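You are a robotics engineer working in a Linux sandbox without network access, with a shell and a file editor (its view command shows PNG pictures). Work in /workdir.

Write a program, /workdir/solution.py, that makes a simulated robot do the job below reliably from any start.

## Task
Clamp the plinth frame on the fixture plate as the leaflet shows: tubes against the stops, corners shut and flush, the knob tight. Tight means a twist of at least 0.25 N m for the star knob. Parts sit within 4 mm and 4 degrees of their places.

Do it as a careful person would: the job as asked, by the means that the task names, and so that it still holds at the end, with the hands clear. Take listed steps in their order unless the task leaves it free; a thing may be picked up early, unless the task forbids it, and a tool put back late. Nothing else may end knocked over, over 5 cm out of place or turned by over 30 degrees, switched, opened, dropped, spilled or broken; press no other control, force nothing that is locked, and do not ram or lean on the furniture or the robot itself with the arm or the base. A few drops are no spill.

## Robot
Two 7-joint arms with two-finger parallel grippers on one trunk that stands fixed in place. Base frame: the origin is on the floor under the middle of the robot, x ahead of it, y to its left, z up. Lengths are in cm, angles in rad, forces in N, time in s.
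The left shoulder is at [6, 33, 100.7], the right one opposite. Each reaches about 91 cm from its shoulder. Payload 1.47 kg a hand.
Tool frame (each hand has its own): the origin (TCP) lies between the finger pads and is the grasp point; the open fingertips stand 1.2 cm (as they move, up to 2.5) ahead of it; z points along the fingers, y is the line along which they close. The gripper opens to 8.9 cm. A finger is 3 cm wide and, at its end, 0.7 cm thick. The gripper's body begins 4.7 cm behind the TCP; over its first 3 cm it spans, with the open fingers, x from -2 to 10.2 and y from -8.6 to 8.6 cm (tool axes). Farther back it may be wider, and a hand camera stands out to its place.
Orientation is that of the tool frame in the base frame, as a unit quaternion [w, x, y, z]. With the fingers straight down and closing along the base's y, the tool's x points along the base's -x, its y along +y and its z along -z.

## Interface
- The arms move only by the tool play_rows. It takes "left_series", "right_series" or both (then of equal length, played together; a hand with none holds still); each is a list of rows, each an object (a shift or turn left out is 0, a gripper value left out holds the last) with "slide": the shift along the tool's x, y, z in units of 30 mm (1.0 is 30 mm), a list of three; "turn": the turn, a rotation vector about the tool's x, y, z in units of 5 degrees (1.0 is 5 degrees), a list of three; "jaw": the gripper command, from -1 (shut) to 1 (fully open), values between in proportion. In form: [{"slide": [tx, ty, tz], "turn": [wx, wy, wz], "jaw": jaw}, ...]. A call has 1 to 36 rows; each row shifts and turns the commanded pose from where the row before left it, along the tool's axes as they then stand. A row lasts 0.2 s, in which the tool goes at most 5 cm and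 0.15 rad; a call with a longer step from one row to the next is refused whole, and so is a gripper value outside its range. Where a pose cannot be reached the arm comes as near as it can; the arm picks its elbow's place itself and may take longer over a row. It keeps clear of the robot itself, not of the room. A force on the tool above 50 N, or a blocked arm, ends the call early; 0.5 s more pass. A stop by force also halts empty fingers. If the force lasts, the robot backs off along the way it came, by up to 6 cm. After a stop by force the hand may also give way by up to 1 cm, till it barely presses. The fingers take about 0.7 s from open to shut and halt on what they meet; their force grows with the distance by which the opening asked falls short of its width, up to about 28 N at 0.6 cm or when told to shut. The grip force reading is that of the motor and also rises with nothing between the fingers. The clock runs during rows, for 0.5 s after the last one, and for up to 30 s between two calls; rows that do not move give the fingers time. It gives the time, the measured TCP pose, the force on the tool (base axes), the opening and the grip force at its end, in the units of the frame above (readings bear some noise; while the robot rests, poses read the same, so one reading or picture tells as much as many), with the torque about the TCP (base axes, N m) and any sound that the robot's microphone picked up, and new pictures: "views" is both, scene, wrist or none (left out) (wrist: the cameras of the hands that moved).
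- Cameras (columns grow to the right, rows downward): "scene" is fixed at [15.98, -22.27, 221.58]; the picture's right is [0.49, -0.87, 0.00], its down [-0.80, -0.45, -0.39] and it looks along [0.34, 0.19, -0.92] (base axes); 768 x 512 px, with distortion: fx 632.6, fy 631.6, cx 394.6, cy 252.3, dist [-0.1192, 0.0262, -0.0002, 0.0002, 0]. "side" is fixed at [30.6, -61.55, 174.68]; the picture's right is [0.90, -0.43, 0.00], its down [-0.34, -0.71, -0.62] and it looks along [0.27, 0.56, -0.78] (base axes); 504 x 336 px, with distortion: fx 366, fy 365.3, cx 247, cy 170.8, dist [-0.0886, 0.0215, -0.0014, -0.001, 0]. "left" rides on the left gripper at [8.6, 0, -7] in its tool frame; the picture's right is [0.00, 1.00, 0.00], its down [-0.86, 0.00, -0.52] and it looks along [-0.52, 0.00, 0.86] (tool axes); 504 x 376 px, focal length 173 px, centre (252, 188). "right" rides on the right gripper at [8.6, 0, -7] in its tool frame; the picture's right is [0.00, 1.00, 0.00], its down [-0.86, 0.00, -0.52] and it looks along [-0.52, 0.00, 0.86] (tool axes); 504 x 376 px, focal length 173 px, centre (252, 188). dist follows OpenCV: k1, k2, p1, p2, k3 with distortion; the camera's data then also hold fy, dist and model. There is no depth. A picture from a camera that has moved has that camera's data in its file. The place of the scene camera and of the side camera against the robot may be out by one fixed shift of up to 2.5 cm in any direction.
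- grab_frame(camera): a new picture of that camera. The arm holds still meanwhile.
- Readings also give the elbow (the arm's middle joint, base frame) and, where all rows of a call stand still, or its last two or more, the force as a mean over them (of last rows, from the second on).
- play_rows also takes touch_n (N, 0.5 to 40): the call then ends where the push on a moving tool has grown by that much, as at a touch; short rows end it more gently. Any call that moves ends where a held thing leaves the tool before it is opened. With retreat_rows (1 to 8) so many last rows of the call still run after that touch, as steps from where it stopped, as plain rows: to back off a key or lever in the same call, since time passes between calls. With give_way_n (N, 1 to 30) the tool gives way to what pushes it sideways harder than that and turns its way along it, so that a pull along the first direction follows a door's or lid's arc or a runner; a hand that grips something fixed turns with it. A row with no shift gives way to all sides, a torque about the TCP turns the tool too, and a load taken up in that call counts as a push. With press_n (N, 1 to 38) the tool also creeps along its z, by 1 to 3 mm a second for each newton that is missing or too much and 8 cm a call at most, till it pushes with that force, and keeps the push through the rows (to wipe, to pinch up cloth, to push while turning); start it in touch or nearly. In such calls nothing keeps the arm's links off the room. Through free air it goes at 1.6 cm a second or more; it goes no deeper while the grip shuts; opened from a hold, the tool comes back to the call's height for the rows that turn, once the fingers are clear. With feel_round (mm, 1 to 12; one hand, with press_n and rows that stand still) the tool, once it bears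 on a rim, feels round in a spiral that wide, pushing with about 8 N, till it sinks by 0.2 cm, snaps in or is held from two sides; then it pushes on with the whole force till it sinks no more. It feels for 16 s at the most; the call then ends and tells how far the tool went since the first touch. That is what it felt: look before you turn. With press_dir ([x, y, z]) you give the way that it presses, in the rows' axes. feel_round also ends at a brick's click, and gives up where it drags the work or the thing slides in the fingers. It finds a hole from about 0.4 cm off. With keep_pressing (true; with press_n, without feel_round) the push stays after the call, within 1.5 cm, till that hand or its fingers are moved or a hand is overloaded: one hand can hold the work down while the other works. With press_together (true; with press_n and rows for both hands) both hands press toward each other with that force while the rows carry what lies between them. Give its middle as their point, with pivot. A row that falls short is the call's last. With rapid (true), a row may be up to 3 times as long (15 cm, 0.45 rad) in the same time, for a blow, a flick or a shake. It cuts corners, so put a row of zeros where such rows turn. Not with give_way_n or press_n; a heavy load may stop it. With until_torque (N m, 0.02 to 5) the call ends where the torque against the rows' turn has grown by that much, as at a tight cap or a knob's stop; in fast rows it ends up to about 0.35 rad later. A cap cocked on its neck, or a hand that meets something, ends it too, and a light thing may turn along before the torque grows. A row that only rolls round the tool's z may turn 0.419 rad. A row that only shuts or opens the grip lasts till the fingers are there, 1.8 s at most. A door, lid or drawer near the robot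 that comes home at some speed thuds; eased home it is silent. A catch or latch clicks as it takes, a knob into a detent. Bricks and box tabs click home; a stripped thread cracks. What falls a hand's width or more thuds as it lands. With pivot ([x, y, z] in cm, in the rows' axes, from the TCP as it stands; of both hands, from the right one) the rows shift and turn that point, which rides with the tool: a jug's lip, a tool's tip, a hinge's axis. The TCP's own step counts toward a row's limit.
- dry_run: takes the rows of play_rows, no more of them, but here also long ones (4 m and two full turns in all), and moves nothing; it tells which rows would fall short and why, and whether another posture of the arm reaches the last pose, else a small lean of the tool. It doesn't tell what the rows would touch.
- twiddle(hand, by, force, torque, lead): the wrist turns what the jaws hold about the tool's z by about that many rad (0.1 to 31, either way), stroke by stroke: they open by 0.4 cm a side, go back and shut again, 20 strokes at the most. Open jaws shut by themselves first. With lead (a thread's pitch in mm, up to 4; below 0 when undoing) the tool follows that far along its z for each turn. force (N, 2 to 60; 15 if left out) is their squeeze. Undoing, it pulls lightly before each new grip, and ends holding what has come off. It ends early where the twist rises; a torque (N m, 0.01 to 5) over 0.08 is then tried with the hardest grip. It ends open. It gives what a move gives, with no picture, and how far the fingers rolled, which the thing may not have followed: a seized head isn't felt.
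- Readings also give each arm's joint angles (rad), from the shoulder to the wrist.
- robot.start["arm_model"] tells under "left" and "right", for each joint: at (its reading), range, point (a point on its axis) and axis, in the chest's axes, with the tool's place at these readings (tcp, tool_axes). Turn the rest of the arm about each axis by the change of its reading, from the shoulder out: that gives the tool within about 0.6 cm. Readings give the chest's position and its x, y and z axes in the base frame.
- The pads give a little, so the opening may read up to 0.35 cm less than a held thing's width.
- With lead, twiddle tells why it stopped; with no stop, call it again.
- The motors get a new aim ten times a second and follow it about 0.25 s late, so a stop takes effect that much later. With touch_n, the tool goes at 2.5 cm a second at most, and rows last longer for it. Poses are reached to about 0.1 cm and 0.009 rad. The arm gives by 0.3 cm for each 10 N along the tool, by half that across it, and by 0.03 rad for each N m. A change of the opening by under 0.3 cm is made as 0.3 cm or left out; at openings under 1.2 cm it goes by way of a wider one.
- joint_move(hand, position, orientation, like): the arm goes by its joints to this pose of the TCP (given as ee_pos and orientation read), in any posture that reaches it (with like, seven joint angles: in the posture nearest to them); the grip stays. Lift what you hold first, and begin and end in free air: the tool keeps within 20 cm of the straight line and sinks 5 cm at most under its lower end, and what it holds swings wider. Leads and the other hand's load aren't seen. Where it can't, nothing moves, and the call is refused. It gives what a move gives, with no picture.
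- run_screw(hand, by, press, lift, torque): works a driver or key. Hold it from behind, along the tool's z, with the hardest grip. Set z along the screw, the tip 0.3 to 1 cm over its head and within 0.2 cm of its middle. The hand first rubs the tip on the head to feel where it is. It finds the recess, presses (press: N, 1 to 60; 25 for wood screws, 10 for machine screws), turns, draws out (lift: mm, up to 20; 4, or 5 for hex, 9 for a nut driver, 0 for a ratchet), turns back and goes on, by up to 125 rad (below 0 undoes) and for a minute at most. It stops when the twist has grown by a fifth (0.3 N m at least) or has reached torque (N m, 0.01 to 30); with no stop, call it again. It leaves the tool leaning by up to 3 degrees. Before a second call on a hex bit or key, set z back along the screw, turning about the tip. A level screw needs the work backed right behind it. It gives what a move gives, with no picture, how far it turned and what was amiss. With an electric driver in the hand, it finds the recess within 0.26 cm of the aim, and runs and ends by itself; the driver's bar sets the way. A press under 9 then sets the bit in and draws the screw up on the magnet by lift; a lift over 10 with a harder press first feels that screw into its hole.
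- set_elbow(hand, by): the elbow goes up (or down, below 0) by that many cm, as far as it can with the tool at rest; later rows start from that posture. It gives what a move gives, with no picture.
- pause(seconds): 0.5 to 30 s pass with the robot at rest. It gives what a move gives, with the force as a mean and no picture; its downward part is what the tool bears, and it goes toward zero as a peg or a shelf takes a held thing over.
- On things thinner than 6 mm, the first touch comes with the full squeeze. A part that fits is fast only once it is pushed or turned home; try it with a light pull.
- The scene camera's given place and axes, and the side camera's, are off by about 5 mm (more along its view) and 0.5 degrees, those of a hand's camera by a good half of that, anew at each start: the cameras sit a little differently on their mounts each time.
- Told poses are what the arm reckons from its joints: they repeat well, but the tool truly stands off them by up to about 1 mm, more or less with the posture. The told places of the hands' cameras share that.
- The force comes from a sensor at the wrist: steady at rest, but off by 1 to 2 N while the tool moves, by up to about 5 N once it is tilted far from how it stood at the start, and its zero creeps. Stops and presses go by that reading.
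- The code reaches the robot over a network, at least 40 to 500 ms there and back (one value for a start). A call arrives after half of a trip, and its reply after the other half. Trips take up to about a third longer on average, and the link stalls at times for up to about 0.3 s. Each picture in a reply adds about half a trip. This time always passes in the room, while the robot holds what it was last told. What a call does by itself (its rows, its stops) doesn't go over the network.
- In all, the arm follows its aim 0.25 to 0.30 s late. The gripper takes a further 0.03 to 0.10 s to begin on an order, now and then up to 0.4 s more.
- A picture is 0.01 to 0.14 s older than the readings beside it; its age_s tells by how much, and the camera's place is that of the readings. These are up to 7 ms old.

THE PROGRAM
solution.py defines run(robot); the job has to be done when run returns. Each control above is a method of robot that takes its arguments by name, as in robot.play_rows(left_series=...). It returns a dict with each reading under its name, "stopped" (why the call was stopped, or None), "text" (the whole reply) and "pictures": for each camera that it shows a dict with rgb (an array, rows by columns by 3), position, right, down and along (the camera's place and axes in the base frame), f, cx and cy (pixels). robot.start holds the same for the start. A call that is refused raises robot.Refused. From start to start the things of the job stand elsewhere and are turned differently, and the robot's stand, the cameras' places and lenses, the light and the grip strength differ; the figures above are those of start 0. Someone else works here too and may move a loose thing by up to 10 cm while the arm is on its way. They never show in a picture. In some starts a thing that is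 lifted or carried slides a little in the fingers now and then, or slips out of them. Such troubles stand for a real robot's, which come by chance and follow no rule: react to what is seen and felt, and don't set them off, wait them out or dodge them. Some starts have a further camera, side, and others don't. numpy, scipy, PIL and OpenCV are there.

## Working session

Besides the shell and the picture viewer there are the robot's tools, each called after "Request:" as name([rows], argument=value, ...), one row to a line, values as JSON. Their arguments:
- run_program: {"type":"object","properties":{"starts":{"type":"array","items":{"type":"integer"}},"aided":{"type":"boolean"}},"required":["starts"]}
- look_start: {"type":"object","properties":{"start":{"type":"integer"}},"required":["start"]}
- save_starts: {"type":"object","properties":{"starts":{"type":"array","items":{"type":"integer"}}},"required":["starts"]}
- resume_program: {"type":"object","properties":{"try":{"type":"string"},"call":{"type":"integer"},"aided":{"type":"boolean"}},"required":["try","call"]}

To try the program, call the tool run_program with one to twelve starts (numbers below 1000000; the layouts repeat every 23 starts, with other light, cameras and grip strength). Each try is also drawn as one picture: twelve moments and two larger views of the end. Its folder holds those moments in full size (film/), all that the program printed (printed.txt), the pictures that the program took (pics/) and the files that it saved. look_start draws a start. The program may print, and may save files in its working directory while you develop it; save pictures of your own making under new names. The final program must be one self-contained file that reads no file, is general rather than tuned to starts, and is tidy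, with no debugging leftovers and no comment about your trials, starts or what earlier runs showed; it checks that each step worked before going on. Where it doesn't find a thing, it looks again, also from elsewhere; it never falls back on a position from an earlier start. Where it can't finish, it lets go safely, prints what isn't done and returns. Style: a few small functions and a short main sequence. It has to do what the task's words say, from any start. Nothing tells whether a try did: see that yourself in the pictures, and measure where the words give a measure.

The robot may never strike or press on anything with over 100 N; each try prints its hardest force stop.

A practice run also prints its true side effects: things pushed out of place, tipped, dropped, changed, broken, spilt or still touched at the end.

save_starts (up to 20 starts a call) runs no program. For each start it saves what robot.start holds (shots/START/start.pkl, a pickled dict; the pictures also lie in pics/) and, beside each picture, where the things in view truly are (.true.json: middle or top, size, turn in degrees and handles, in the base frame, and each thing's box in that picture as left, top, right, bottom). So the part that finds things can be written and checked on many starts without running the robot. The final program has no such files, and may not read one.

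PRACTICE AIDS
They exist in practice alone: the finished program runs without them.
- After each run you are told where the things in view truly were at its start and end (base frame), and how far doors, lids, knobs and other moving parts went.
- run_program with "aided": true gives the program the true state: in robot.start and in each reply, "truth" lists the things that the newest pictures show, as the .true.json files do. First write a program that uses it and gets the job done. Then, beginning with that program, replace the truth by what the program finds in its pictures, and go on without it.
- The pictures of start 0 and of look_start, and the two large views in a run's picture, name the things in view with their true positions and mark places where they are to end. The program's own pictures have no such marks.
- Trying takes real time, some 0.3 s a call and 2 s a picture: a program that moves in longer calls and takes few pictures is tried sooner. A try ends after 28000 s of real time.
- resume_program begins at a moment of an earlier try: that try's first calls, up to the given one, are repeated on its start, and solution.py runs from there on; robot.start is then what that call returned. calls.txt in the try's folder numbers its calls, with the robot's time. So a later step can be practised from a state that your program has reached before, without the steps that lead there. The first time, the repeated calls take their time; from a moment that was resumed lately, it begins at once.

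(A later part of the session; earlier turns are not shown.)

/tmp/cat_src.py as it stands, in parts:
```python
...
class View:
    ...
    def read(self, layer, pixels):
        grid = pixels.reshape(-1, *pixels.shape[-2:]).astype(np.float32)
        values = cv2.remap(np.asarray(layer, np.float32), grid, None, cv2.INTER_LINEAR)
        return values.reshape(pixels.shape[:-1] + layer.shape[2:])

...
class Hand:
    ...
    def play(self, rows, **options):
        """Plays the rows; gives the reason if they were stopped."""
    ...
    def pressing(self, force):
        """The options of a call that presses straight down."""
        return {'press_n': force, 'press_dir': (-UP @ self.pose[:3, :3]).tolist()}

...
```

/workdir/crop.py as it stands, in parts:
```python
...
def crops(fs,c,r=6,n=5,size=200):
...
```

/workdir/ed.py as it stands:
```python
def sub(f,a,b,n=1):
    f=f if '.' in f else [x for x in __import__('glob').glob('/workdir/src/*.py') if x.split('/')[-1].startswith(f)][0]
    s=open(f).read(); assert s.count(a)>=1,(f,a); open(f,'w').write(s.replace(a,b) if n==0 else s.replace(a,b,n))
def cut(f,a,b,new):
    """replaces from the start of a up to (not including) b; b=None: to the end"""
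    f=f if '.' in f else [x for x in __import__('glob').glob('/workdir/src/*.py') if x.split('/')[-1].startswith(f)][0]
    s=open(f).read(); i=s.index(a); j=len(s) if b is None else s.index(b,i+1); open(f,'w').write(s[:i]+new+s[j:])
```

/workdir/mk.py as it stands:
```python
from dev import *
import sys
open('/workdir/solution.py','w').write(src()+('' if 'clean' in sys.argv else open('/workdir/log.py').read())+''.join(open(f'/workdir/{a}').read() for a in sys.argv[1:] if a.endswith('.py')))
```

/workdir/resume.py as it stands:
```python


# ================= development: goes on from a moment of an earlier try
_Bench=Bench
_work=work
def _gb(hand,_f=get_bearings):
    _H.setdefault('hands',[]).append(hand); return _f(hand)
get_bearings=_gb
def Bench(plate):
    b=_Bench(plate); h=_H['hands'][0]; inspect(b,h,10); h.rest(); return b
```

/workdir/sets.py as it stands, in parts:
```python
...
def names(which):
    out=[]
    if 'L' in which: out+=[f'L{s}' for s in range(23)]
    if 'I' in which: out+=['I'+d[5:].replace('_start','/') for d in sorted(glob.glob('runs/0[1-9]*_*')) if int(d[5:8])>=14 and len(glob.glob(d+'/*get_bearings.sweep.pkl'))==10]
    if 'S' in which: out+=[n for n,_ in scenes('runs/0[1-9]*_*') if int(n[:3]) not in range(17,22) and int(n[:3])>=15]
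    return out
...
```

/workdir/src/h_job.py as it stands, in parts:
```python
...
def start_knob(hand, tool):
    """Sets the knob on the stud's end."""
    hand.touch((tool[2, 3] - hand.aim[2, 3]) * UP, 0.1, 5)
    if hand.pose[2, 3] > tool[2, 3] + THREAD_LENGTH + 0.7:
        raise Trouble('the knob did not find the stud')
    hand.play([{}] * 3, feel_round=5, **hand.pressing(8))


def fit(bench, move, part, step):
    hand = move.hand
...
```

```bash
cd /workdir && grep -E "^XX|Looking" runs/023_start0/log.txt | sed -E 's/ +/ /g'; grep -E "STOP" runs/023_start0/log.txt | grep -v "STOP touch" | cut -c1-220 | head
```

```text
XX (0, 0) [-0.01 0.11 0.94] [1. 1. 0.] | [0.01 0.13 0.89] [ -8. -11. 10.] 17 | [0.01 0.13 0.89] [-2. -3. 8.]
XX (0.1, 0) [ 0.13 -0. 1.19] [-1. -0. 0.] | [-0.02 0.13 0.87] [-1. -1. 1.] 8 | [-0.02 0.13 0.86] [-5. -3. 9.]
XX (0.2, 0) [ 0.21 -0.02 1.14] [-1. -0. 1.] | [-0.02 0.11 0.86] [-1. 0. 1.] 11 | [-0.02 0.11 0.86] [-5. -2. 9.]
XX (0, 0.2) [-0.01 0.13 0.84] [-2. -1. 0.] | [-0.02 0.12 0.8 ] [11. 0. 6.] 17 | [-0.02 0.12 0.8 ] [ 1. -1. 8.]
XX (-0.3, 0) [-0.26 0.03 1.11] [-2. -0. 0.] | [-0.01 0.09 0.81] [-1. -1. 2.] 6 | [-0.01 0.09 0.81] [-4. -3. 8.]
XX (0, -0.3) [ 0.02 -0.23 1.1 ] [-1. -0. 0.] | [0. 0.12 0.8 ] [-1. -0. 1.] 9 | [0. 0.12 0.8 ] [-4. -3. 8.]
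XX (0.3, 0.3) [0.29 0.33 1.11] [-1. -0. 1.] | [-0.01 0.11 0.75] [-1. -1. 1.] 8 | [-0.01 0.11 0.75] [-4. -2. 8.]
XX (0, 0.5) [0.03 0.53 1.07] [-1. -0. 1.] | [-0.02 0.1 0.76] [-1. -1. 1.] 7 | [-0.02 0.1 0.76] [-4. -3. 8.]
XX (-0.5, 0) [-0.48 -0.03 1.06] [-2. 0. 1.] | [-0.03 0.09 0.73] [-0. 1. 1.] 10 | [-0.03 0.09 0.73] [-4. -2. 8.]
XX (0, 0) [-0.02 0.1 0.75] [-2. 2. 0.] | [-0.01 0.09 0.68] [-4. -5. 7.] 17 | [-0.02 0.09 0.68] [2. 0. 6.]
  [786] r  [61.59  6.04 85.32] [30.1  0.2 -1. ] F[-1.  -0.6  1.2] w3.71 STOP it sank and bears again, or is held from two sides
  [807] r  [61.59  6.02 85.31] [30.1  0.2 -0.6] F[-0.6  0.   0.7] w3.71 STOP it sank and bears again, or is held from two sides
  [852] r  [61.6   6.   85.26] [30.  -0.4 -0.1] F[-1.1 -0.6  1.6] w3.71 STOP it sank and bears again, or is held from two sides
  [872] r  [61.61  6.03 85.25] [30.  -0.2 -0.4] F[-1.3 -0.4  1.4] w3.71 STOP it sank and bears again, or is held from two sides
  [890] r  [61.6   6.02 85.2 ] [29.5  0.3 -0.3] F[-1.4 -0.7  1.4] w3.71 STOP it sank and bears again, or is held from two sides
  [907] r  [61.59  6.01 85.21] [30.   0.3  0.1] F[-1.2 -0.6  0.9] w3.71 STOP it sank and bears again, or is held from two sides
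  [928] r  [61.58  6.   85.18] [29.9  0.5  0.2] F[-0.5  0.6  1.1] w3.71 STOP it sank and bears again, or is held from two sides
```

```bash
cd /workdir && cat > /tmp/e.py <<'E'
import sys; sys.path.insert(0,'/workdir')
from ed import *
sub('h_',"""    hand.play([{}] * 3, feel_round=5, **hand.pressing(8))

""","""    hand.play([{}] * 3, feel_round=5, **hand.pressing(8))
    hand.play([{}] * 4, give_way_n=2, **hand.pressing(4))

""")
E
python3 /tmp/e.py; python3 mk.py; cat > rep.py <<'E'
import sys,glob,re
for d in sorted(glob.glob(f'runs/{sys.argv[1]}_*')):
    L=open(d+'/log.txt').read().split('\n'); out=[]
    for l in L:
        if l.startswith('=='):
            w=l.split(); out.append({'fit':'','mend':'m','drag':'D','set_aside':'A'}[w[1]]+{'locating':'o','long':'L','short':'s','clamp':'b','star':'k'}[w[2]])
        if l.startswith('Looking'): out.append('['+l[25:85]+']')
        if l.startswith(('Traceback','Not done')): out.append(l[:80])
    F=max((abs(float(x)),l) for l in L if ' F[' in l for x in l.split(' F[')[1].split(']')[0].split())
    print(d[5:],' '.join(out),'| Fmax',F[0],F[1].split()[2] if F[0]>20 else '')
E
```

```text
(no output)
```

Request:
run_program(starts=[5,6,8,9,10,11,12,13], aided=true)

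```text
start 5: the program ran to its end; ended at 1216 s after 479 calls; force stops 0; side effects: none; picture: runs/024_start5/film.png
truly, at the start (base frame, cm): locating stop middle [69.2, -20.7, 76.9], turned -90.0 degrees; locating stop middle [69.1, -11.4, 76.5], turned -22.0 degrees; locating stop middle [69.2, -26.3, 76.9], turned -90.0 degrees; locating stop middle [82.8, -32.2, 76.5], turned 129.0 degrees; long tube middle [62.8, 24.0, 75.0], turned 6.0 degrees; short tube middle [48.5, 38.6, 75.0], turned -16.0 degrees; short tube middle [90.6, 36.5, 75.0], turned 38.0 degrees; long tube middle [64.4, 31.1, 75.0], turned 4.0 degrees; clamp bar middle [55.1, -25.9, 74.6], turned 25.0 degrees; star knob middle [45.4, -13.8, 75.3], turned 20.0 degrees; push cap middle [55.5, 47.5, 74.8], turned -90.0 degrees; ball handle middle [61.5, 47.0, 76.5], turned -90.0 degrees; angle stop middle [68.5, 46.0, 76.5], turned -90.0 degrees; tall stop middle [73.5, 46.0, 77.3], turned -90.0 degrees; short stop rack middle [71.0, 46.0, 75.0], turned -90.0 degrees; bending lever middle [60.7, 53.5, 76.2], turned 0.0 degrees
truly, at the end (base frame, cm): locating stop middle [69.0, 13.5, 78.5], turned -75.0 degrees; locating stop middle [64.0, -6.5, 78.5], turned -70.0 degrees; locating stop middle [69.0, -1.5, 78.5], turned -61.0 degrees; locating stop middle [64.0, 18.5, 78.5], turned 171.0 degrees; long tube middle [56.5, 6.0, 79.0], turned -90.0 degrees; short tube middle [61.6, 16.3, 79.0], turned 0.0 degrees; short tube middle [61.6, -4.3, 79.0], turned 0.0 degrees; long tube middle [66.8, 6.0, 79.0], turned -90.0 degrees; clamp bar middle [61.5, 6.0, 80.6], turned 90.0 degrees; star knob middle [61.5, 6.0, 82.5], turned -3.0 degrees; ball handle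 middle [61.5, 47.0, 76.5], turned -90.0 degrees; angle stop middle [68.5, 46.0, 76.5], turned -90.0 degrees; bending lever middle [60.7, 53.5, 76.2], turned 0.0 degrees; tall stop middle [73.5, 46.0, 77.3], turned -90.0 degrees; short stop rack middle [71.0, 46.0, 75.0], turned -90.0 degrees; square stop rack middle [72.0, -23.6, 75.2], turned -90.0 degrees
Looking again, since the left hand did not get there: stopped in row 3 (left hand): the held thing left the tool; the commanded pose is now the measured one.
Looking again, since the left hand did not get there: stopped in row 10 (left hand): the held thing left the tool; the commanded pose is now the measured one.
Looking again, since the star knob is no longer where it was.
The frame is clamped.

start 6: the program ran to its end; ended at 1170 s after 497 calls; force stops 0; side effects: none; picture: runs/024_start6/film.png
truly, at the start (base frame, cm): locating stop middle [69.7, -12.3, 76.5], turned 158.0 degrees; locating stop middle [86.8, -21.5, 76.5], turned -78.0 degrees; locating stop middle [69.2, -26.3, 76.9], turned -90.0 degrees; locating stop middle [81.3, -29.9, 76.5], turned 4.0 degrees; long tube middle [62.3, 26.2, 75.0], turned 5.0 degrees; short tube middle [59.9, 39.2, 75.0], turned 70.0 degrees; short tube middle [89.3, 35.8, 75.0], turned -34.0 degrees; long tube middle [63.9, 31.4, 75.0], turned 3.0 degrees; clamp bar middle [41.2, -19.6, 74.6], turned 62.0 degrees; star knob middle [59.1, -10.7, 75.3], turned -160.0 degrees; push cap middle [55.5, 47.5, 74.8], turned -90.0 degrees; square stop rack middle [72.0, -23.5, 75.2], turned -90.0 degrees; ball handle middle [61.5, 47.0, 76.5], turned -90.0 degrees
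truly, at the end (base frame, cm): locating stop middle [64.0, 18.5, 78.5], turned 146.0 degrees; locating stop middle [64.0, -6.5, 78.5], turned -87.0 degrees; locating stop middle [69.0, -1.5, 78.5], turned -70.0 degrees; locating stop middle [69.0, 13.5, 78.5], turned 22.0 degrees; long tube middle [56.4, 6.0, 79.0], turned -90.0 degrees; short tube middle [61.6, 16.3, 79.0], turned 0.0 degrees; short tube middle [61.6, -4.3, 79.0], turned 0.0 degrees; long tube middle [66.8, 6.0, 79.0], turned -90.0 degrees; clamp bar middle [61.6, 6.1, 80.6], turned 89.0 degrees; star knob middle [61.5, 6.0, 82.5], turned -168.0 degrees; ball handle middle [61.5, 47.0, 76.5], turned -90.0 degrees; push cap middle [55.5, 47.5, 74.8], turned -90.0 degrees; angle stop middle [68.5, 46.0, 76.5], turned -90.0 degrees; bending lever middle [60.7, 53.5, 76.2], turned 0.0 degrees; tall stop middle [73.5, 46.0, 77.3], turned -90.0 degrees; short stop rack middle [71.0, 46.0, 75.0], turned -90.0 degrees
Looking again, since the star knob is no longer where it was.
Looking again, since the star knob is no longer where it was.
Looking again, since the star knob is no longer where it was.
Looking again, since the star knob is no longer where it was.
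Looking again, since the fingers missed the star knob.
The frame is clamped.

start 8: the program ran to its end; ended at 1009 s after 381 calls; force stops 0; side effects: none; picture: runs/024_start8/film.png
truly, at the start (base frame, cm): locating stop middle [69.2, -20.7, 76.9], turned -90.0 degrees; locating stop middle [70.3, -14.7, 76.5], turned -166.0 degrees; locating stop middle [77.8, -31.6, 76.5], turned -1.0 degrees; locating stop middle [81.8, -26.8, 76.5], turned 65.0 degrees; long tube middle [53.6, 24.3, 75.0], turned -171.0 degrees; short tube middle [60.5, 40.5, 75.0], turned -2.0 degrees; short tube middle [84.7, 37.7, 75.0], turned 125.0 degrees; long tube middle [58.2, 31.9, 75.0], turned 6.0 degrees; clamp bar middle [59.6, -13.4, 74.6], turned 134.0 degrees; star knob middle [45.3, -18.1, 75.3], turned 3.0 degrees; push cap middle [55.5, 47.5, 74.8], turned -90.0 degrees; ball handle middle [61.5, 47.0, 76.5], turned -90.0 degrees
truly, at the end (base frame, cm): locating stop middle [69.0, -1.5, 78.5], turned -63.0 degrees; locating stop middle [64.0, -6.5, 78.5], turned -125.0 degrees; locating stop middle [69.0, 13.5, 78.5], turned 7.0 degrees; locating stop middle [64.0, 18.5, 78.5], turned 102.0 degrees; long tube middle [56.5, 6.0, 79.0], turned 90.0 degrees; short tube middle [61.6, 16.3, 79.0], turned 0.0 degrees; short tube middle [61.6, -4.3, 79.0], turned -180.0 degrees; long tube middle [66.8, 6.0, 79.0], turned -90.0 degrees; clamp bar middle [61.5, 6.1, 80.6], turned 90.0 degrees; star knob middle [61.5, 6.0, 82.5], turned 7.0 degrees; ball handle middle [61.5, 47.0, 76.5], turned -90.0 degrees; push cap middle [55.5, 47.5, 74.8], turned -90.0 degrees; angle stop middle [68.5, 46.0, 76.5], turned -90.0 degrees; bending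 lever middle [60.7, 53.5, 76.2], turned 0.0 degrees; tall stop middle [73.5, 46.0, 77.3], turned -90.0 degrees; short stop rack middle [71.0, 46.0, 75.0], turned -90.0 degrees
Looking again, since the left hand did not get there: stopped in row 6 (left hand): the held thing left the tool; the commanded pose is now the measured one.
The frame is clamped.

start 9: the program ran to its end; ended at 1884 s after 916 calls; force stops 0; side effects: none; picture: runs/024_start9/film.png
truly, at the start (base frame, cm): locating stop middle [67.4, -22.7, 76.9], turned -76.0 degrees; locating stop middle [73.3, -11.9, 76.5], turned -13.0 degrees; locating stop middle [68.8, -28.1, 76.9], turned -76.0 degrees; locating stop middle [90.4, -19.3, 76.5], turned 177.0 degrees; long tube middle [62.2, 24.3, 75.0], turned 5.0 degrees; short tube middle [57.5, 38.2, 75.0], turned 91.0 degrees; short tube middle [92.9, 32.6, 75.0], turned -35.0 degrees; long tube middle [59.2, 31.1, 75.0], turned -2.0 degrees; clamp bar middle [53.1, -12.7, 74.6], turned 74.0 degrees; star knob middle [53.8, -24.7, 75.3], turned 18.0 degrees; square stop rack middle [70.8, -24.7, 75.2], turned -76.0 degrees
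truly, at the end (base frame, cm): locating stop middle [69.0, 13.5, 78.5], turned -62.0 degrees; locating stop middle [64.0, 18.5, 78.5], turned 75.0 degrees; locating stop middle [69.0, -1.5, 78.5], turned -48.0 degrees; locating stop middle [64.0, -6.5, 78.5], turned 59.0 degrees; long tube middle [56.5, 6.0, 79.0], turned -90.0 degrees; short tube middle [61.6, 16.3, 79.0], turned 0.0 degrees; short tube middle [61.6, -4.3, 79.0], turned 0.0 degrees; long tube middle [66.8, 6.0, 79.0], turned -90.0 degrees; clamp bar middle [61.5, 5.9, 80.6], turned 90.0 degrees; star knob middle [45.4, -1.9, 75.9], turned 0.0 degrees; ball handle middle [61.5, 47.0, 76.5], turned -90.0 degrees; push cap middle [55.5, 47.5, 74.8], turned -90.0 degrees; angle stop middle [68.5, 46.0, 76.5], turned -90.0 degrees; tall stop middle [73.5, 46.0, 77.3], turned -90.0 degrees; bending lever middle [63.1, 54.6, 76.2], turned 2.0 degrees; short stop rack middle [71.0, 46.0, 75.0], turned -90.0 degrees
Looking again, since the right hand did not get there: stopped in row 5 (right hand): the held thing left the tool; the commanded pose is now the measured one.
Looking again, since the long tube is no longer where it was.
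Looking again, since the left hand did not get there: stopped in row 23 (left hand): the held thing left the tool; the commanded pose is now the measured one.
Looking again, since the star knob is no longer where it was.
Looking again, since the fingers missed the star knob.
Looking again, since the star knob cannot be reached.
Looking again, since the fingers missed the star knob.
Looking again, since the star knob cannot be reached.
Looking again, since the star knob cannot be reached.
Looking again, since the fingers missed the star knob.
Looking again, since the fingers missed the star knob.
Looking again, since the fingers missed the star knob.
Looking again, since the fingers missed the star knob.
Looking again, since the fingers missed the star knob.

start 10: the program ran to its end; ended at 1193 s after 447 calls; force stops 0; side effects: none; picture: runs/024_start10/film.png
truly, at the start (base frame, cm): locating stop middle [72.4, -11.4, 76.5], turned 7.0 degrees; locating stop middle [83.9, -19.1, 76.5], turned 21.0 degrees; locating stop middle [62.7, -26.2, 76.5], turned -106.0 degrees; locating stop middle [76.7, -34.2, 75.2], turned 180.0 degrees; long tube middle [47.5, 25.2, 75.0], turned -177.0 degrees; short tube middle [44.7, 40.1, 75.0], turned 9.0 degrees; short tube middle [76.9, 40.6, 75.0], turned -4.0 degrees; long tube middle [65.9, 32.4, 75.0], turned 5.0 degrees; clamp bar middle [58.2, -13.4, 74.6], turned -64.0 degrees; star knob middle [45.7, -13.0, 75.3], turned -169.0 degrees; push cap middle [55.5, 47.5, 74.8], turned -90.0 degrees; ball handle middle [61.5, 47.0, 76.5], turned -90.0 degrees
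truly, at the end (base frame, cm): locating stop middle [69.0, -1.5, 78.5], turned 93.0 degrees; locating stop middle [69.0, 13.5, 78.5], turned 27.0 degrees; locating stop middle [64.0, 18.5, 78.5], turned -5.0 degrees; locating stop middle [64.0, -6.5, 78.5], turned 175.0 degrees; long tube middle [56.5, 6.0, 79.0], turned 90.0 degrees; short tube middle [61.6, 16.3, 79.0], turned 0.0 degrees; short tube middle [61.6, -4.3, 79.0], turned 0.0 degrees; long tube middle [66.8, 6.0, 79.0], turned -90.0 degrees; clamp bar middle [61.6, 6.0, 80.6], turned -90.0 degrees; star knob middle [61.5, 6.0, 82.5], turned -180.0 degrees; ball handle middle [61.5, 47.0, 76.5], turned -90.0 degrees; push cap middle [55.5, 47.5, 74.8], turned -90.0 degrees; angle stop middle [68.5, 46.0, 76.5], turned -90.0 degrees; bending lever middle [60.7, 53.5, 76.2], turned 0.0 degrees; tall stop middle [73.5, 46.0, 77.3], turned -90.0 degrees; short stop rack middle [71.0, 46.0, 75.0], turned -90.0 degrees
Looking again, since the right hand did not get there: stopped in row 4 (right hand): the held thing left the tool; the commanded pose is now the measured one.
Looking again, since the left hand did not get there: stopped in row 4 (left hand): the held thing left the tool; the commanded pose is now the measured one.
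The frame is clamped.

start 11: the program ran to its end; ended at 922 s after 347 calls; force stops 0; side effects: none; picture: runs/024_start11/film.png
truly, at the start (base frame, cm): locating stop middle [74.5, -8.7, 75.2], turned -26.0 degrees; locating stop middle [85.3, -20.2, 76.5], turned -135.0 degrees; locating stop middle [67.5, -30.1, 76.5], turned 45.0 degrees; locating stop middle [84.1, -28.5, 76.5], turned -143.0 degrees; long tube middle [41.2, 18.7, 75.0], turned -138.0 degrees; short tube middle [54.7, 40.4, 75.0], turned 12.0 degrees; short tube middle [73.0, 35.7, 75.0], turned 2.0 degrees; long tube middle [65.2, 27.8, 75.0], turned -22.0 degrees; clamp bar middle [54.6, -12.3, 74.6], turned -112.0 degrees; star knob middle [53.5, -23.7, 75.3], turned -8.0 degrees
truly, at the end (base frame, cm): locating stop middle [64.0, -6.5, 78.5], turned -70.0 degrees; locating stop middle [64.0, 18.5, 78.5], turned -116.0 degrees; locating stop middle [69.0, -1.5, 78.5], turned 76.0 degrees; locating stop middle [69.0, 13.5, 78.5], turned -117.0 degrees; long tube middle [56.5, 6.0, 79.0], turned -90.0 degrees; short tube middle [61.6, 16.3, 79.0], turned 0.0 degrees; short tube middle [61.6, -4.3, 79.0], turned 0.0 degrees; long tube middle [66.8, 5.9, 79.0], turned -90.0 degrees; clamp bar middle [61.5, 6.0, 80.6], turned -90.0 degrees; star knob middle [61.5, 6.0, 82.5], turned 5.0 degrees; ball handle middle [61.5, 47.0, 76.5], turned -90.0 degrees; push cap middle [55.5, 47.5, 74.8], turned -90.0 degrees; angle stop middle [68.5, 46.0, 76.5], turned -90.0 degrees; bending lever middle [60.7, 53.5, 76.2], turned 0.0 degrees; tall stop middle [73.5, 46.0, 77.3], turned -90.0 degrees; short stop rack middle [71.0, 46.0, 75.0], turned -90.0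 degrees
The frame is clamped.

start 12: the program ran to its end; ended at 984 s after 386 calls; force stops 0; side effects: none; picture: runs/024_start12/film.png
truly, at the start (base frame, cm): locating stop middle [67.6, -12.9, 76.9], turned -93.0 degrees; locating stop middle [73.2, -13.2, 76.9], turned -93.0 degrees; locating stop middle [68.6, -33.9, 76.5], turned 6.0 degrees; locating stop middle [71.9, -24.6, 76.5], turned -128.0 degrees; long tube middle [54.1, 26.7, 75.0], turned -173.0 degrees; short tube middle [46.0, 35.4, 75.0], turned -99.0 degrees; short tube middle [82.4, 33.6, 75.0], turned -109.0 degrees; long tube middle [65.0, 32.0, 75.0], turned 0.0 degrees; clamp bar middle [44.8, -7.3, 74.6], turned 174.0 degrees; star knob middle [60.4, -27.1, 75.3], turned -177.0 degrees
truly, at the end (base frame, cm): locating stop middle [64.0, -6.5, 78.5], turned -132.0 degrees; locating stop middle [64.0, 18.5, 78.5], turned -71.0 degrees; locating stop middle [69.0, -1.5, 78.5], turned 40.0 degrees; locating stop middle [69.0, 13.5, 78.5], turned -109.0 degrees; long tube middle [66.8, 6.0, 79.0], turned 90.0 degrees; short tube middle [61.6, 16.3, 79.0], turned -180.0 degrees; short tube middle [61.6, -4.3, 79.0], turned -180.0 degrees; long tube middle [56.4, 5.9, 79.0], turned -90.0 degrees; clamp bar middle [61.5, 5.9, 80.6], turned -90.0 degrees; star knob middle [61.5, 6.0, 82.5], turned -177.0 degrees; ball handle middle [61.5, 47.0, 76.5], turned -90.0 degrees; push cap middle [55.5, 47.5, 74.8], turned -90.0 degrees; angle stop middle [68.5, 46.0, 76.5], turned -90.0 degrees; bending lever middle [60.7, 53.5, 76.2], turned 0.0 degrees; tall stop middle [73.5, 46.0, 77.3], turned -90.0 degrees; short stop rack middle [71.0, 46.0, 75.0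], turned -90.0 degrees
Looking again, since the long tube is no longer where it was.
The frame is clamped.

start 13: the program ran to its end; ended at 1186 s after 429 calls; force stops 0; side effects: none; picture: runs/024_start13/film.png
truly, at the start (base frame, cm): locating stop middle [74.6, -22.1, 76.9], turned -88.0 degrees; locating stop middle [88.0, -20.7, 75.3], turned 91.0 degrees; locating stop middle [69.2, -18.8, 76.5], turned 89.0 degrees; locating stop middle [77.4, -34.4, 75.3], turned 177.0 degrees; long tube middle [60.2, 26.9, 75.0], turned 7.0 degrees; short tube middle [51.5, 40.0, 75.0], turned 164.0 degrees; short tube middle [77.8, 33.2, 75.0], turned -125.0 degrees; long tube middle [57.0, 32.6, 75.0], turned 2.0 degrees; clamp bar middle [45.5, -22.6, 74.6], turned -146.0 degrees; star knob middle [61.6, -25.7, 75.3], turned -64.0 degrees; push cap middle [55.5, 47.5, 74.8], turned -90.0 degrees; ball handle middle [61.5, 47.0, 76.5], turned -90.0 degrees
truly, at the end (base frame, cm): locating stop middle [69.0, 13.5, 78.5], turned -61.0 degrees; locating stop middle [64.0, -6.5, 78.5], turned 123.0 degrees; locating stop middle [69.0, -1.5, 78.5], turned 109.0 degrees; locating stop middle [64.0, 18.5, 78.5], turned -147.0 degrees; long tube middle [56.4, 5.9, 79.0], turned -90.0 degrees; short tube middle [61.6, 16.3, 79.0], turned 180.0 degrees; short tube middle [61.6, -4.3, 79.0], turned -180.0 degrees; long tube middle [66.8, 6.0, 79.0], turned -90.0 degrees; clamp bar middle [61.5, 6.0, 80.6], turned -90.0 degrees; star knob middle [61.5, 6.0, 82.5], turned -48.0 degrees; ball handle middle [61.5, 47.0, 76.5], turned -90.0 degrees; push cap middle [55.5, 47.5, 74.8], turned -90.0 degrees; angle stop middle [68.5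, 46.0, 76.5], turned -90.0 degrees; bending lever middle [60.7, 53.5, 76.2], turned 0.0 degrees; tall stop middle [73.5, 46.0, 77.3], turned -90.0 degrees; short stop rack middle [71.0, 46.0, 75.0], turned -90.0 degrees
The frame is clamped.
```

```bash
cd /workdir; python3 rep.py 024 | sed -E 's/\[[a-z]* hand did not get there: stopped in row[^]]*\]/[SLIP]/g' | cut -c1-330; for s in 6 9; do echo "--- $s"; grep -E "STOCK|== .* star|SEEN sight star|Looking|== .* long" runs/024_start$s/log.txt | sed -E 's/STOCK.*(star knob [^|]*).*/K \1/; s/ +/ /g' | cut -c1-130 | uniq | head -48; done
```

```text
024_start10 o [SLIP] o o o Ao o L mL s [SLIP] s ms As s ms L mL b k | Fmax 9.0 
024_start11 o o o Ao o L mL s ms ms ms s ms L mL b k | Fmax 9.8 
024_start12 o o o o L mL s ms Ds s ms L [long tube is no longer where it was.] AL L b k | Fmax 8.1 
024_start13 o o Ao o Ao Ao o L s ms As s ms L b k | Fmax 4.7 
024_start5 o o o o L [SLIP] L mL s [SLIP] s ms Ds s ms DL L mL b k [star knob is no longer where it was.] k | Fmax 7.6 
024_start6 o o o o L s ms s ms L mL b Dk [star knob is no longer where it was.] Dk [star knob is no longer where it was.] Dk [star knob is no longer where it was.] Dk [star knob is no longer where it was.] Dk [fingers missed the star knob.] Dk k | Fmax 14.9 
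024_start8 o o o o L s ms As [SLIP] As s ms L Db b k | Fmax 8.0 
024_start9 o o o o [SLIP] o L [long tube is no longer where it was.] L mL s ms Ds s ms L mL b Ak Ak [SLIP] Ak Dk [star knob is no longer where it was.] Dk [fingers missed the star knob.] [star knob cannot be reached.] Dk Dk [fingers missed the star knob.] [star knob cannot be reached.] [star knob cannot be reached.] Dk [fingers 
--- 6
K star knob [ 59. -10.7 74. ] 0.73 
== fit long tube back tube cost 0.9 left at [63.4 31.4 77.1] [ 4. 10. -0.] w2.0
== fit long tube front tube cost 2.2 left at [61.4 26.1 77.2] [ 5. 20. -0.] w2.0
== mend long tube front tube cost 0.4 right at [56. 7.1 81. ] [90. -0. 0.] w2.0
== drag star knob cost 4.8 left at [ 59.6 -11.6 79.4] [-60. 10. -0.] w0.0
 SEEN sight star knob score 0.65 moved 0.19 err [ 0.13 -0.06 0.05] -29.7 tilt 0
 SEEN sight star knob score 0.00 moved 0.45 err [-0.04 0.35 0.05] -6.1 tilt 0
Looking again, since the star knob is no longer where it was.
K star knob [ 59. -10.7 74. ] 0.76
== drag star knob cost 4.8 left at [ 59.6 -11.6 79.4] [-60. 10. -0.] w0.0
 SEEN sight star knob score 0.72 moved 0.16 err [ 0.1 -0.04 0.05] 29.4 tilt 0
 SEEN sight star knob score 0.00 moved 0.22 err [0.06 0.18 0.05] -14.4 tilt 0
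Looking again, since the star knob is no longer where it was.
K star knob [ 59. -10.7 74. ] 0.75
== drag star knob cost 4.8 left at [ 59.6 -11.6 79.4] [-60. 10. -0.] w0.0
 SEEN sight star knob score 0.91 moved 0.31 err [-0.1 0.3 0.05] -29.4 tilt 0
 SEEN sight star knob score 0.16 moved 0.40 err [-0.13 -0.09 0.05] 22.1 tilt 0
Looking again, since the star knob is no longer where it was.
K star knob [ 59.7 -12.1 74.9] 0.75
== drag star knob cost 17.7 left at [ 59.8 -11.3 80.6] [-45. 10. -0.] w0.0
 SEEN sight star knob score 0.82 moved 0.78 err [-0.31 -0.01 0.29] 19.6 tilt 0
 SEEN sight star knob score 0.21 moved 0.47 err [0.01 0.02 0.29] 27.0 tilt 0
Looking again, since the star knob is no longer where it was.
K star knob [ 57.9 -11.8 74.9] 0.73
== drag star knob cost 17.0 right at [ 59.2 -10.6 80.3] [-0. -0. -0.] w0.0
 SEEN sight star knob score 0.90 moved 0.61 err [-0.28 -0.48 0.29] -16.0 tilt 0
 SEEN sight star knob score 0.95 moved 0.32 err [-0.42 -0.45 0.29] -24.5 tilt 0
Looking again, since the fingers missed the star knob.
K star knob [ 60.3 -12. 75.8] 0.75
== drag star knob cost 21.1 left at [ 59.5 -11.4 80.4] [-60. 10. 0.] w0.0
 SEEN sight star knob score 0.75 moved 0.96 err [0.74 0.36 0.54] 13.7 tilt 0
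 SEEN sight star knob score 0.59 moved 0.21 err [0.42 0.15 0.54] -27.0 tilt 0
K star knob [ 54.3 -19.2 74. ] 0.78
== fit star knob star knob cost 0.4 right at [ 54.3 -19.2 77.3] [21. -0. -0.] w3.7
 SEEN sight star knob score 0.91 moved 0.09 err [-0.03 -0.08 0.05] -29.2 tilt 0
 SEEN sight star knob score 0.89 moved 0.05 err [ 0.02 -0.08 0.05] -29.8 tilt 0
--- 9
K star knob [ 54.2 -23.4 74.9] 0.77 
Looking again, since the right hand did not get there: stopped in row 5 (right hand): the held thing left the tool; the commanded 
K star knob [ 54.4 -23.4 74.9] 0.80 
== fit long tube back tube cost 3.1 left at [58.6 31. 77.1] [-2. 10. -0.] w2.0
Looking again, since the long tube is no longer where it was.
K star knob [ 53.8 -24.6 74. ] 0.76
== fit long tube back tube cost 1.6 left at [49. 28.2 77.2] [-2. 20. -0.] w2.0
== mend long tube back tube cost 1.8 right at [66.2 5.9 81.3] [90. 20. -0.] w2.0
K star knob [ 54.3 -23.4 74.9] 0.77
== fit long tube front tube cost 7.8 left at [66.2 24.6 77.1] [ 4. -10. -0.] w2.0
== mend long tube front tube cost 0.4 right at [56. 7. 80.9] [90. -0. 0.] w2.0
== set_aside star knob cost 5.5 right at [ 53.6 -25.4 77.5] [-109. -18. 0.] w4.2
 SEEN sight star knob score 0.79 moved 0.57 err [ 0.21 -0.31 0.29] -8.2 tilt 0
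 SEEN sight star knob score 0.51 moved 0.74 err [ 0.43 -0.61 0.29] -27.6 tilt 0
K star knob [45.3 7.1 74.9] 0.65
== set_aside star knob cost 5.1 left at [43.9 5.6 77.5] [-133. -18. 0.] w4.2
 SEEN sight star knob score 0.83 moved 0.03 err [-0.14 -0.06 -0.01] -9.5 tilt 61
 SEEN sight star knob score 0.80 moved 0.05 err [-0.14 -0.08 -0.01] -11.3 tilt 61
Looking again, since the left hand did not get there: stopped in row 23 (left hand): the held thing left the tool; the commanded p
K star knob [35.3 11.3 76.7] 0.71
== set_aside star knob cost 27.7 right at [34.6 10.3 76.9] [53. 50. -0.] w4.2
 SEEN sight star knob score 0.85 moved 0.10 err [-0.08 -0.19 0.05] -28.6 tilt 180
 SEEN sight star knob score 0.92 moved 0.10 err [-0.1 -0.1 0.05] -29.7 tilt 180
K star knob [67.4 52.2 74. ] 0.57
== drag star knob cost 4.9 left at [67.4 52.2 79.2] [45. -0. -0.] w0.0
 SEEN sight star knob score 0.11 moved 0.34 err [21.73 53.98 -0.55] -26.4 tilt 90
Looking again, since the star knob is no longer where it was.
K star knob [67.7 3. 80.9] 0.61
== drag star knob cost 28.0 left at [70.3 2.6 86.6] [-30. 10. -0.] w0.0
 SEEN sight star knob score 0.69 moved 0.78 err [22.65 5.35 5.76] 15.4 tilt 90
 SEEN sight star knob score 0.54 moved 1.34 err [22.86 4.55 5.76] -18.4 tilt 90
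Looking again, since the fingers missed the star knob.
K star knob [52.5 -2.4 78.9] 0.57
Looking again, since the star knob cannot be reached.
K star knob [68.6 51.8 75.8] 0.58
== drag star knob cost 35.0 left at [67.3 53.2 80.2] [30. -0. -0.] w0.0
 SEEN sight star knob score 0.62 moved 0.83 err [23.11 55.32 -0.06] -4.3 tilt 90
 SEEN sight star knob score 0.52 moved 0.27 err [23.07 54.94 -0.06] 4.8 tilt 90
K star knob [67.4 8.4 81.2] 0.58
== drag star knob cost 28.8 left at [70.2 7.9 86.7] [-15. 10. -0.] w0.0
 SEEN sight star knob score 0.49 moved 0.64 err [22.69 10.2 5.86] -29.4 tilt 90
 SEEN sight star knob score 0.51 moved 0.32 err [23.1 10.71 5.86] -11.8 tilt 90
Looking again, since the fingers missed the star knob.
K star knob [69.4 52.3 74.9] 0.58
Looking again, since the star knob cannot be reached.
K star knob [70.7 55. 75.8] 0.63
Looking again, since the star knob cannot be reached.
K star knob [66.6 3.9 82.1] 0.62
```

```bash
cd /workdir && export OMP_NUM_THREADS=1; cat crop.py lp.py; ls runs/024_start6/*sight*.pkl | tail -14 | head -4; grep -n "SURVEY\|STOCK" runs/024_start9/log.txt | wc -l; ls runs/024_start9/ | grep -E "sight|sweep" | sed -E 's/^([0-9]+)_(.)_(.{6}).*(sight|sweep).*/\1\2\3/' | tr '\n' ' ' | cut -c1-2600
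```

```text
from scenes import *
import sys
loadsrc(globals(),'a','b')
def crops(fs,c,r=6,n=5,size=200):
    V=[loadview(f,globals())[0] for f in fs]; c=np.array(c,float)
    V=sorted([v for v in V if v.sample(v.clear,c[None,None])[0,0]>0.5],key=lambda v:np.linalg.norm(v.place-c))[:n]; ims=[]
    for v in V:
        p=v.pixel(c); s=r*v.focal/((c-v.place)@v.axes)[2]
        M=np.array([[size/2/s,0,size/2-p[0]*size/2/s],[0,size/2/s,size/2-p[1]*size/2/s]])
        ims.append(cv2.warpAffine(v.rgb,M,(size,size),flags=cv2.INTER_CUBIC).clip(0,255).astype(np.uint8)[...,::-1])
    while len(ims)<n: ims.append(np.zeros((size,size,3),np.uint8))
    return np.hstack(ims)
if __name__=='__main__':
    S=dict(scenes('runs/0[1-9]*_*'))
    cv2.imwrite('v/c.png',np.vstack([crops(S[a.split('@')[0]],eval(a.split('@')[1])) for a in sys.argv[1:]]))
from dev import *
def loadview(f,g):
    d=pickle.load(open(f,'rb')); pic=dict(d['pic']); pic['rgb']=cv2.imdecode(pic['rgb'],1)[...,::-1].copy()
    v=g['View'](pic,d['tool'],d['opening'],d['mount'])
    if d['wood'] is not None: v.sort_colours(d['wood'])
    return v,d
if __name__=='__main__':
    import sys
    out,cols,sc=sys.argv[1],int(sys.argv[2]),float(sys.argv[3]); ims=[]
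    for f in sys.argv[4:]:
        im=cv2.imdecode(pickle.load(open(f,'rb'))['pic']['rgb'],1); im=cv2.resize(im,None,fx=sc,fy=sc,interpolation=cv2.INTER_CUBIC if sc>1 else cv2.INTER_AREA)
        cv2.putText(im,f[5:-4][:48],(3,12),0,0.4,(0,255,255),1); ims.append(im)
    while len(ims)%cols: ims.append(ims[0]*0)
    cv2.imwrite(out,np.vstack([np.hstack(ims[i:i+cols]) for i in range(0,len(ims),cols)]))
runs/024_start6/045_l_drag.approach.sight.pkl
runs/024_start6/046_l_drag.approach.sight.pkl
runs/024_start6/059_l_drag.approach.sight.pkl
runs/024_start6/060_l_drag.approach.sight.pkl
18
001lget_be 002lget_be 003lget_be 004lget_be 005lget_be 008rget_be 009rget_be 010rget_be 011rget_be 012rget_be 015rfit.ta 016rfit.ta 018rfit.ta 019rfit.ta 021rfit.ta 022rfit.ta 024rfit.ta 025rfit.ta 026lsurvey 027lsurvey 028lsurvey 029lsurvey 030lsurvey 033rsurvey 034rsurvey 035rsurvey 036rsurvey 037rsurvey 038rfit.ta 039rfit.ta 041lfit.ta 042lfit.ta 043lsurvey 044lsurvey 045lsurvey 046lsurvey 047lsurvey 050rsurvey 051rsurvey 052rsurvey 053rsurvey 054rsurvey 055lfit.ta 056lfit.ta 059lfit.ta 060lfit.ta 063ldrag.a 064ldrag.a 065lsurvey 066lsurvey 067lsurvey 068lsurvey 069lsurvey 072rsurvey 073rsurvey 074rsurvey 075rsurvey 076rsurvey 077lfit.ta 078lfit.ta 081lfit.ta 082lfit.ta 085lfit.ta 086lfit.ta 088rset_as 089rset_as 090lsurvey 091lsurvey 092lsurvey 093lsurvey 094lsurvey 097rsurvey 098rsurvey 099rsurvey 100rsurvey 101rsurvey 102lset_as 103lset_as 104lsurvey 105lsurvey 106lsurvey 107lsurvey 108lsurvey 111rsurvey 112rsurvey 113rsurvey 114rsurvey 115rsurvey 116rset_as 117rset_as 118lsurvey 119lsurvey 120lsurvey 121lsurvey 122lsurvey 125rsurvey 126rsurvey 127rsurvey 128rsurvey 129rsurvey 130ldrag.a 131lsurvey 132lsurvey 133lsurvey 134lsurvey 135lsurvey 138rsurvey 139rsurvey 140rsurvey 141rsurvey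 142rsurvey 143ldrag.a 144ldrag.a 145lsurvey 146lsurvey 147lsurvey 148lsurvey 149lsurvey 152rsurvey 153rsurvey 154rsurvey 155rsurvey 156rsurvey 157lsurvey 158lsurvey 159lsurvey 160lsurvey 161lsurvey 164rsurvey 165rsurvey 166rsurvey 167rsurvey 168rsurvey 169ldrag.a 170ldrag.a 171lsurvey 172lsurvey 173lsurvey 174lsurvey 175lsurvey 178rsurvey 179rsurvey 180rsurvey 181rsurvey 182rsurvey 183ldrag.a 184ldrag.a 185lsurvey 186lsurvey 187lsurvey 188lsurvey 189lsurvey 192rsurvey 193rsurvey 194rsurvey 195rsurvey 196rsurvey 197lsurvey 198lsurvey 199lsurvey 200lsurvey 201lsurvey 204rsurvey 205rsurvey 206rsurvey 207rsurvey 208rsurvey 209lsurvey 210lsurvey 211lsurvey 212lsurvey 213lsurvey 216rsurvey 217rsurvey 218rsurvey 219rsurvey 220rsurvey 221ldrag.a 222ldrag.a 223lsurvey 224lsurvey 225lsurvey 226lsurvey 227lsurvey 230rsurvey 231rsurvey 232rsurvey 233rsurvey 234rsurvey 235rset_as 236rset_as 237lsurvey 238lsurvey 239lsurvey 240lsurvey 241lsurvey 244rsurvey 245rsurvey 246rsurvey 247rsurvey 248rsurvey 249ldrag.a 250ldrag.a 251lsurvey 252lsurvey 253lsurvey 254lsurvey 255lsurvey 258rsurvey 259rsurvey 260rsurvey 261rsurvey 262rsurvey 263ldrag.a 264ldrag.a 265lsurvey 266lsurvey 267lsurvey 268lsurvey 269lsurvey 272rsurvey 273rsurvey 274rsurvey 275rsurvey 276rsurvey 277lset_as 278lset_as 
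```

```bash
cd /workdir && export OMP_NUM_THREADS=1; cat > /tmp/d.py <<'E'
import sys; sys.path.insert(0,'/workdir')
from crop import *
def F(run,a,b): return [f for f in sorted(glob.glob(f'runs/{run}/*.pkl')) if a<=int(f.split('/')[-1][:3])<=b]
rows=[crops(F('024_start9',26,37),(53.8,-24.7,75.3),n=6),crops(F('024_start9',118,129),(45.4,-1.9,75.9),n=6),crops(F('024_start6',47,58),(59.1,-10.7,75.3),n=6)]
cv2.imwrite('v/c.png',np.vstack(rows))
E
python3 /tmp/d.py; python3 lp.py v/d.png 2 1 runs/024_start6/04[56]*.pkl
```

```text
(no output)
```

View /workdir/v/c.png

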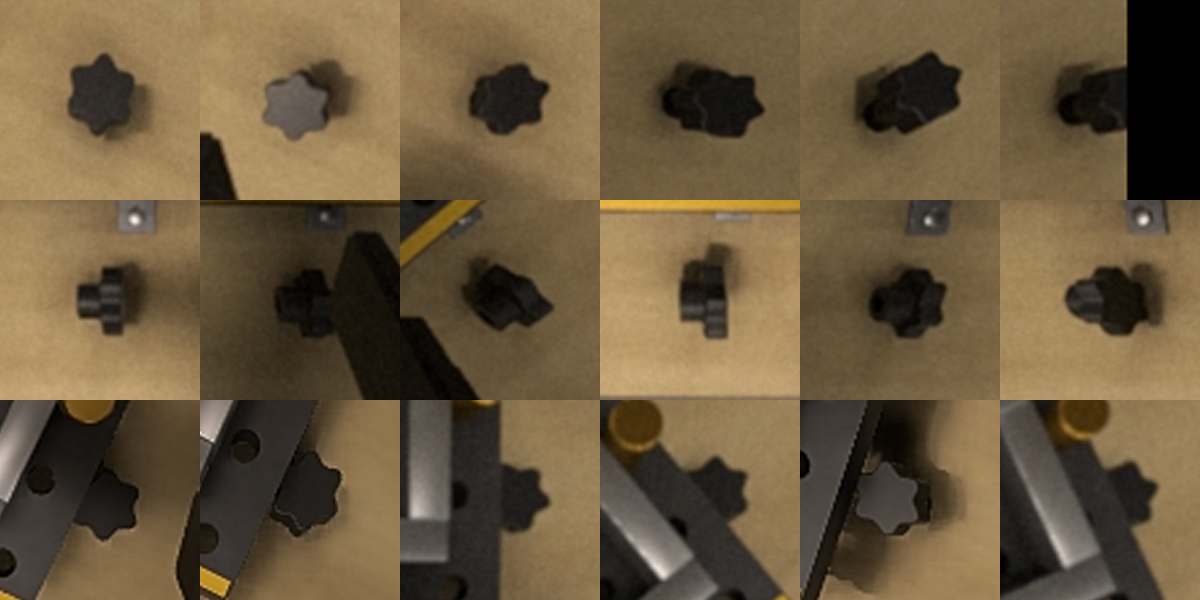

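View /workdir/v/d.png

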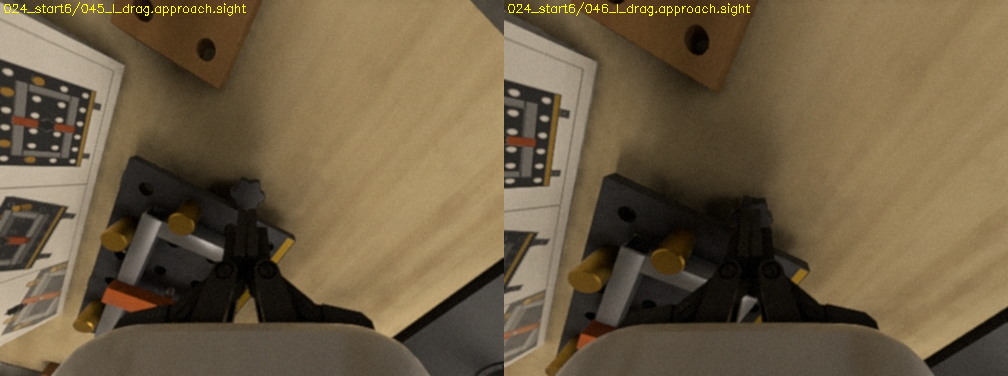

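```bash
cd /workdir && export OMP_NUM_THREADS=1; cat scenes.py t_det.py; python3 -c "
from sets import *
print(len(names('L')),len(names('I')),len(names('S')))"
```

```text
from lp import *
import re,os
def scenes(pat):
    """each survey: (name, files of the ten sweep views)"""
    for d in sorted(glob.glob(pat)):
        fs=sorted(glob.glob(d+'/*_survey.sweep.pkl'))
        for i in range(0,len(fs)-9,10): yield d[5:].replace('_start','/')+':'+os.path.basename(fs[i])[:3],fs[i:i+10]
def truths(ds):
    T={}
    for d in ds:
        for t in d['truth'] or []:
            key=[k for k in T if k[0]==t['name'] and np.linalg.norm(np.array(k[1])-t['centre'])<0.8]
            T[key[0] if key else (t['name'],tuple(t['centre']))]=t
    return list(T.values())
if __name__=='__main__':
    import sys; seen=set()
    for n,fs in scenes(sys.argv[1]):
        T=truths([pickle.load(open(f,'rb')) for f in fs]); o=[]
        for t in T:
            if t['name'] in ('locating stop','long tube','short tube','clamp bar','star knob'):
                key=(n.split(':')[0],t['name'],tuple(np.round(t['centre'])))
                odd=t['tilt']>2 or (t['foot_top_z'][0]>74.5 and not (t['name']=='locating stop' and t['foot_top_z'][0]==76))
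                if odd and key not in seen: o.append(f"{t['name'].split()[t['name'][0] in 'cs' and 'tube' not in t['name'] or 'stop' in t['name']]} {t['centre']} t{t['tilt']}".replace(', ',','))
                seen.add(key)
        print(n,' | '.join(o))
from sets import *
import sys
loadsrc(globals(),*'abcde'); exec(open('src/h_job.py').read().split('NEARLY_THERE')[0])
ALL=[]; _l=likeliest
def likeliest(parts,count,least):
    parts=list(parts); ALL.extend(parts); return _l(parts,count,least)
def scene(name):
    r=load(name,globals())
    if r is None: return
    views,T,plate=r; b=Bench(plate); b.placed,T=placed_of(T,plate,globals()); t0=time.time(); ALL.clear()
    if not T and not b.placed: return
    if name[0] not in 'LI':
        F=pickle.load(open('v/det/L%d.pkl'%(int(name.split('/')[1].split(':')[0])%23),'rb')); f='v/det/I'+name.split(':')[0].replace('/','_')+'.pkl'
        if os.path.exists(f): F=pickle.load(open(f,'rb'))
        b.others=F['clutter']; b.leaflets=[Part(LEAFLET,p[1]) for p in F['fix'] if p[0]=='leaflet']
    b.take_stock(views); L=lambda P:[(p.kind.name,p.pose,p.score,p.middle) for p in P]
    pickle.dump(dict(T=T,fix=L(b.leaflets+b.racks),loose=L(b.loose),all=L(ALL),placed=[(STEPS.index(s),p.pose) for s,p in b.placed.items()],clutter=b.clutter,top=b.top,plate=plate,t=time.time()-t0),open('v/det/'+name.replace('/','_')+'.pkl','wb'))
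for n in sys.argv[1:]: scene(n)
23 30 113
```

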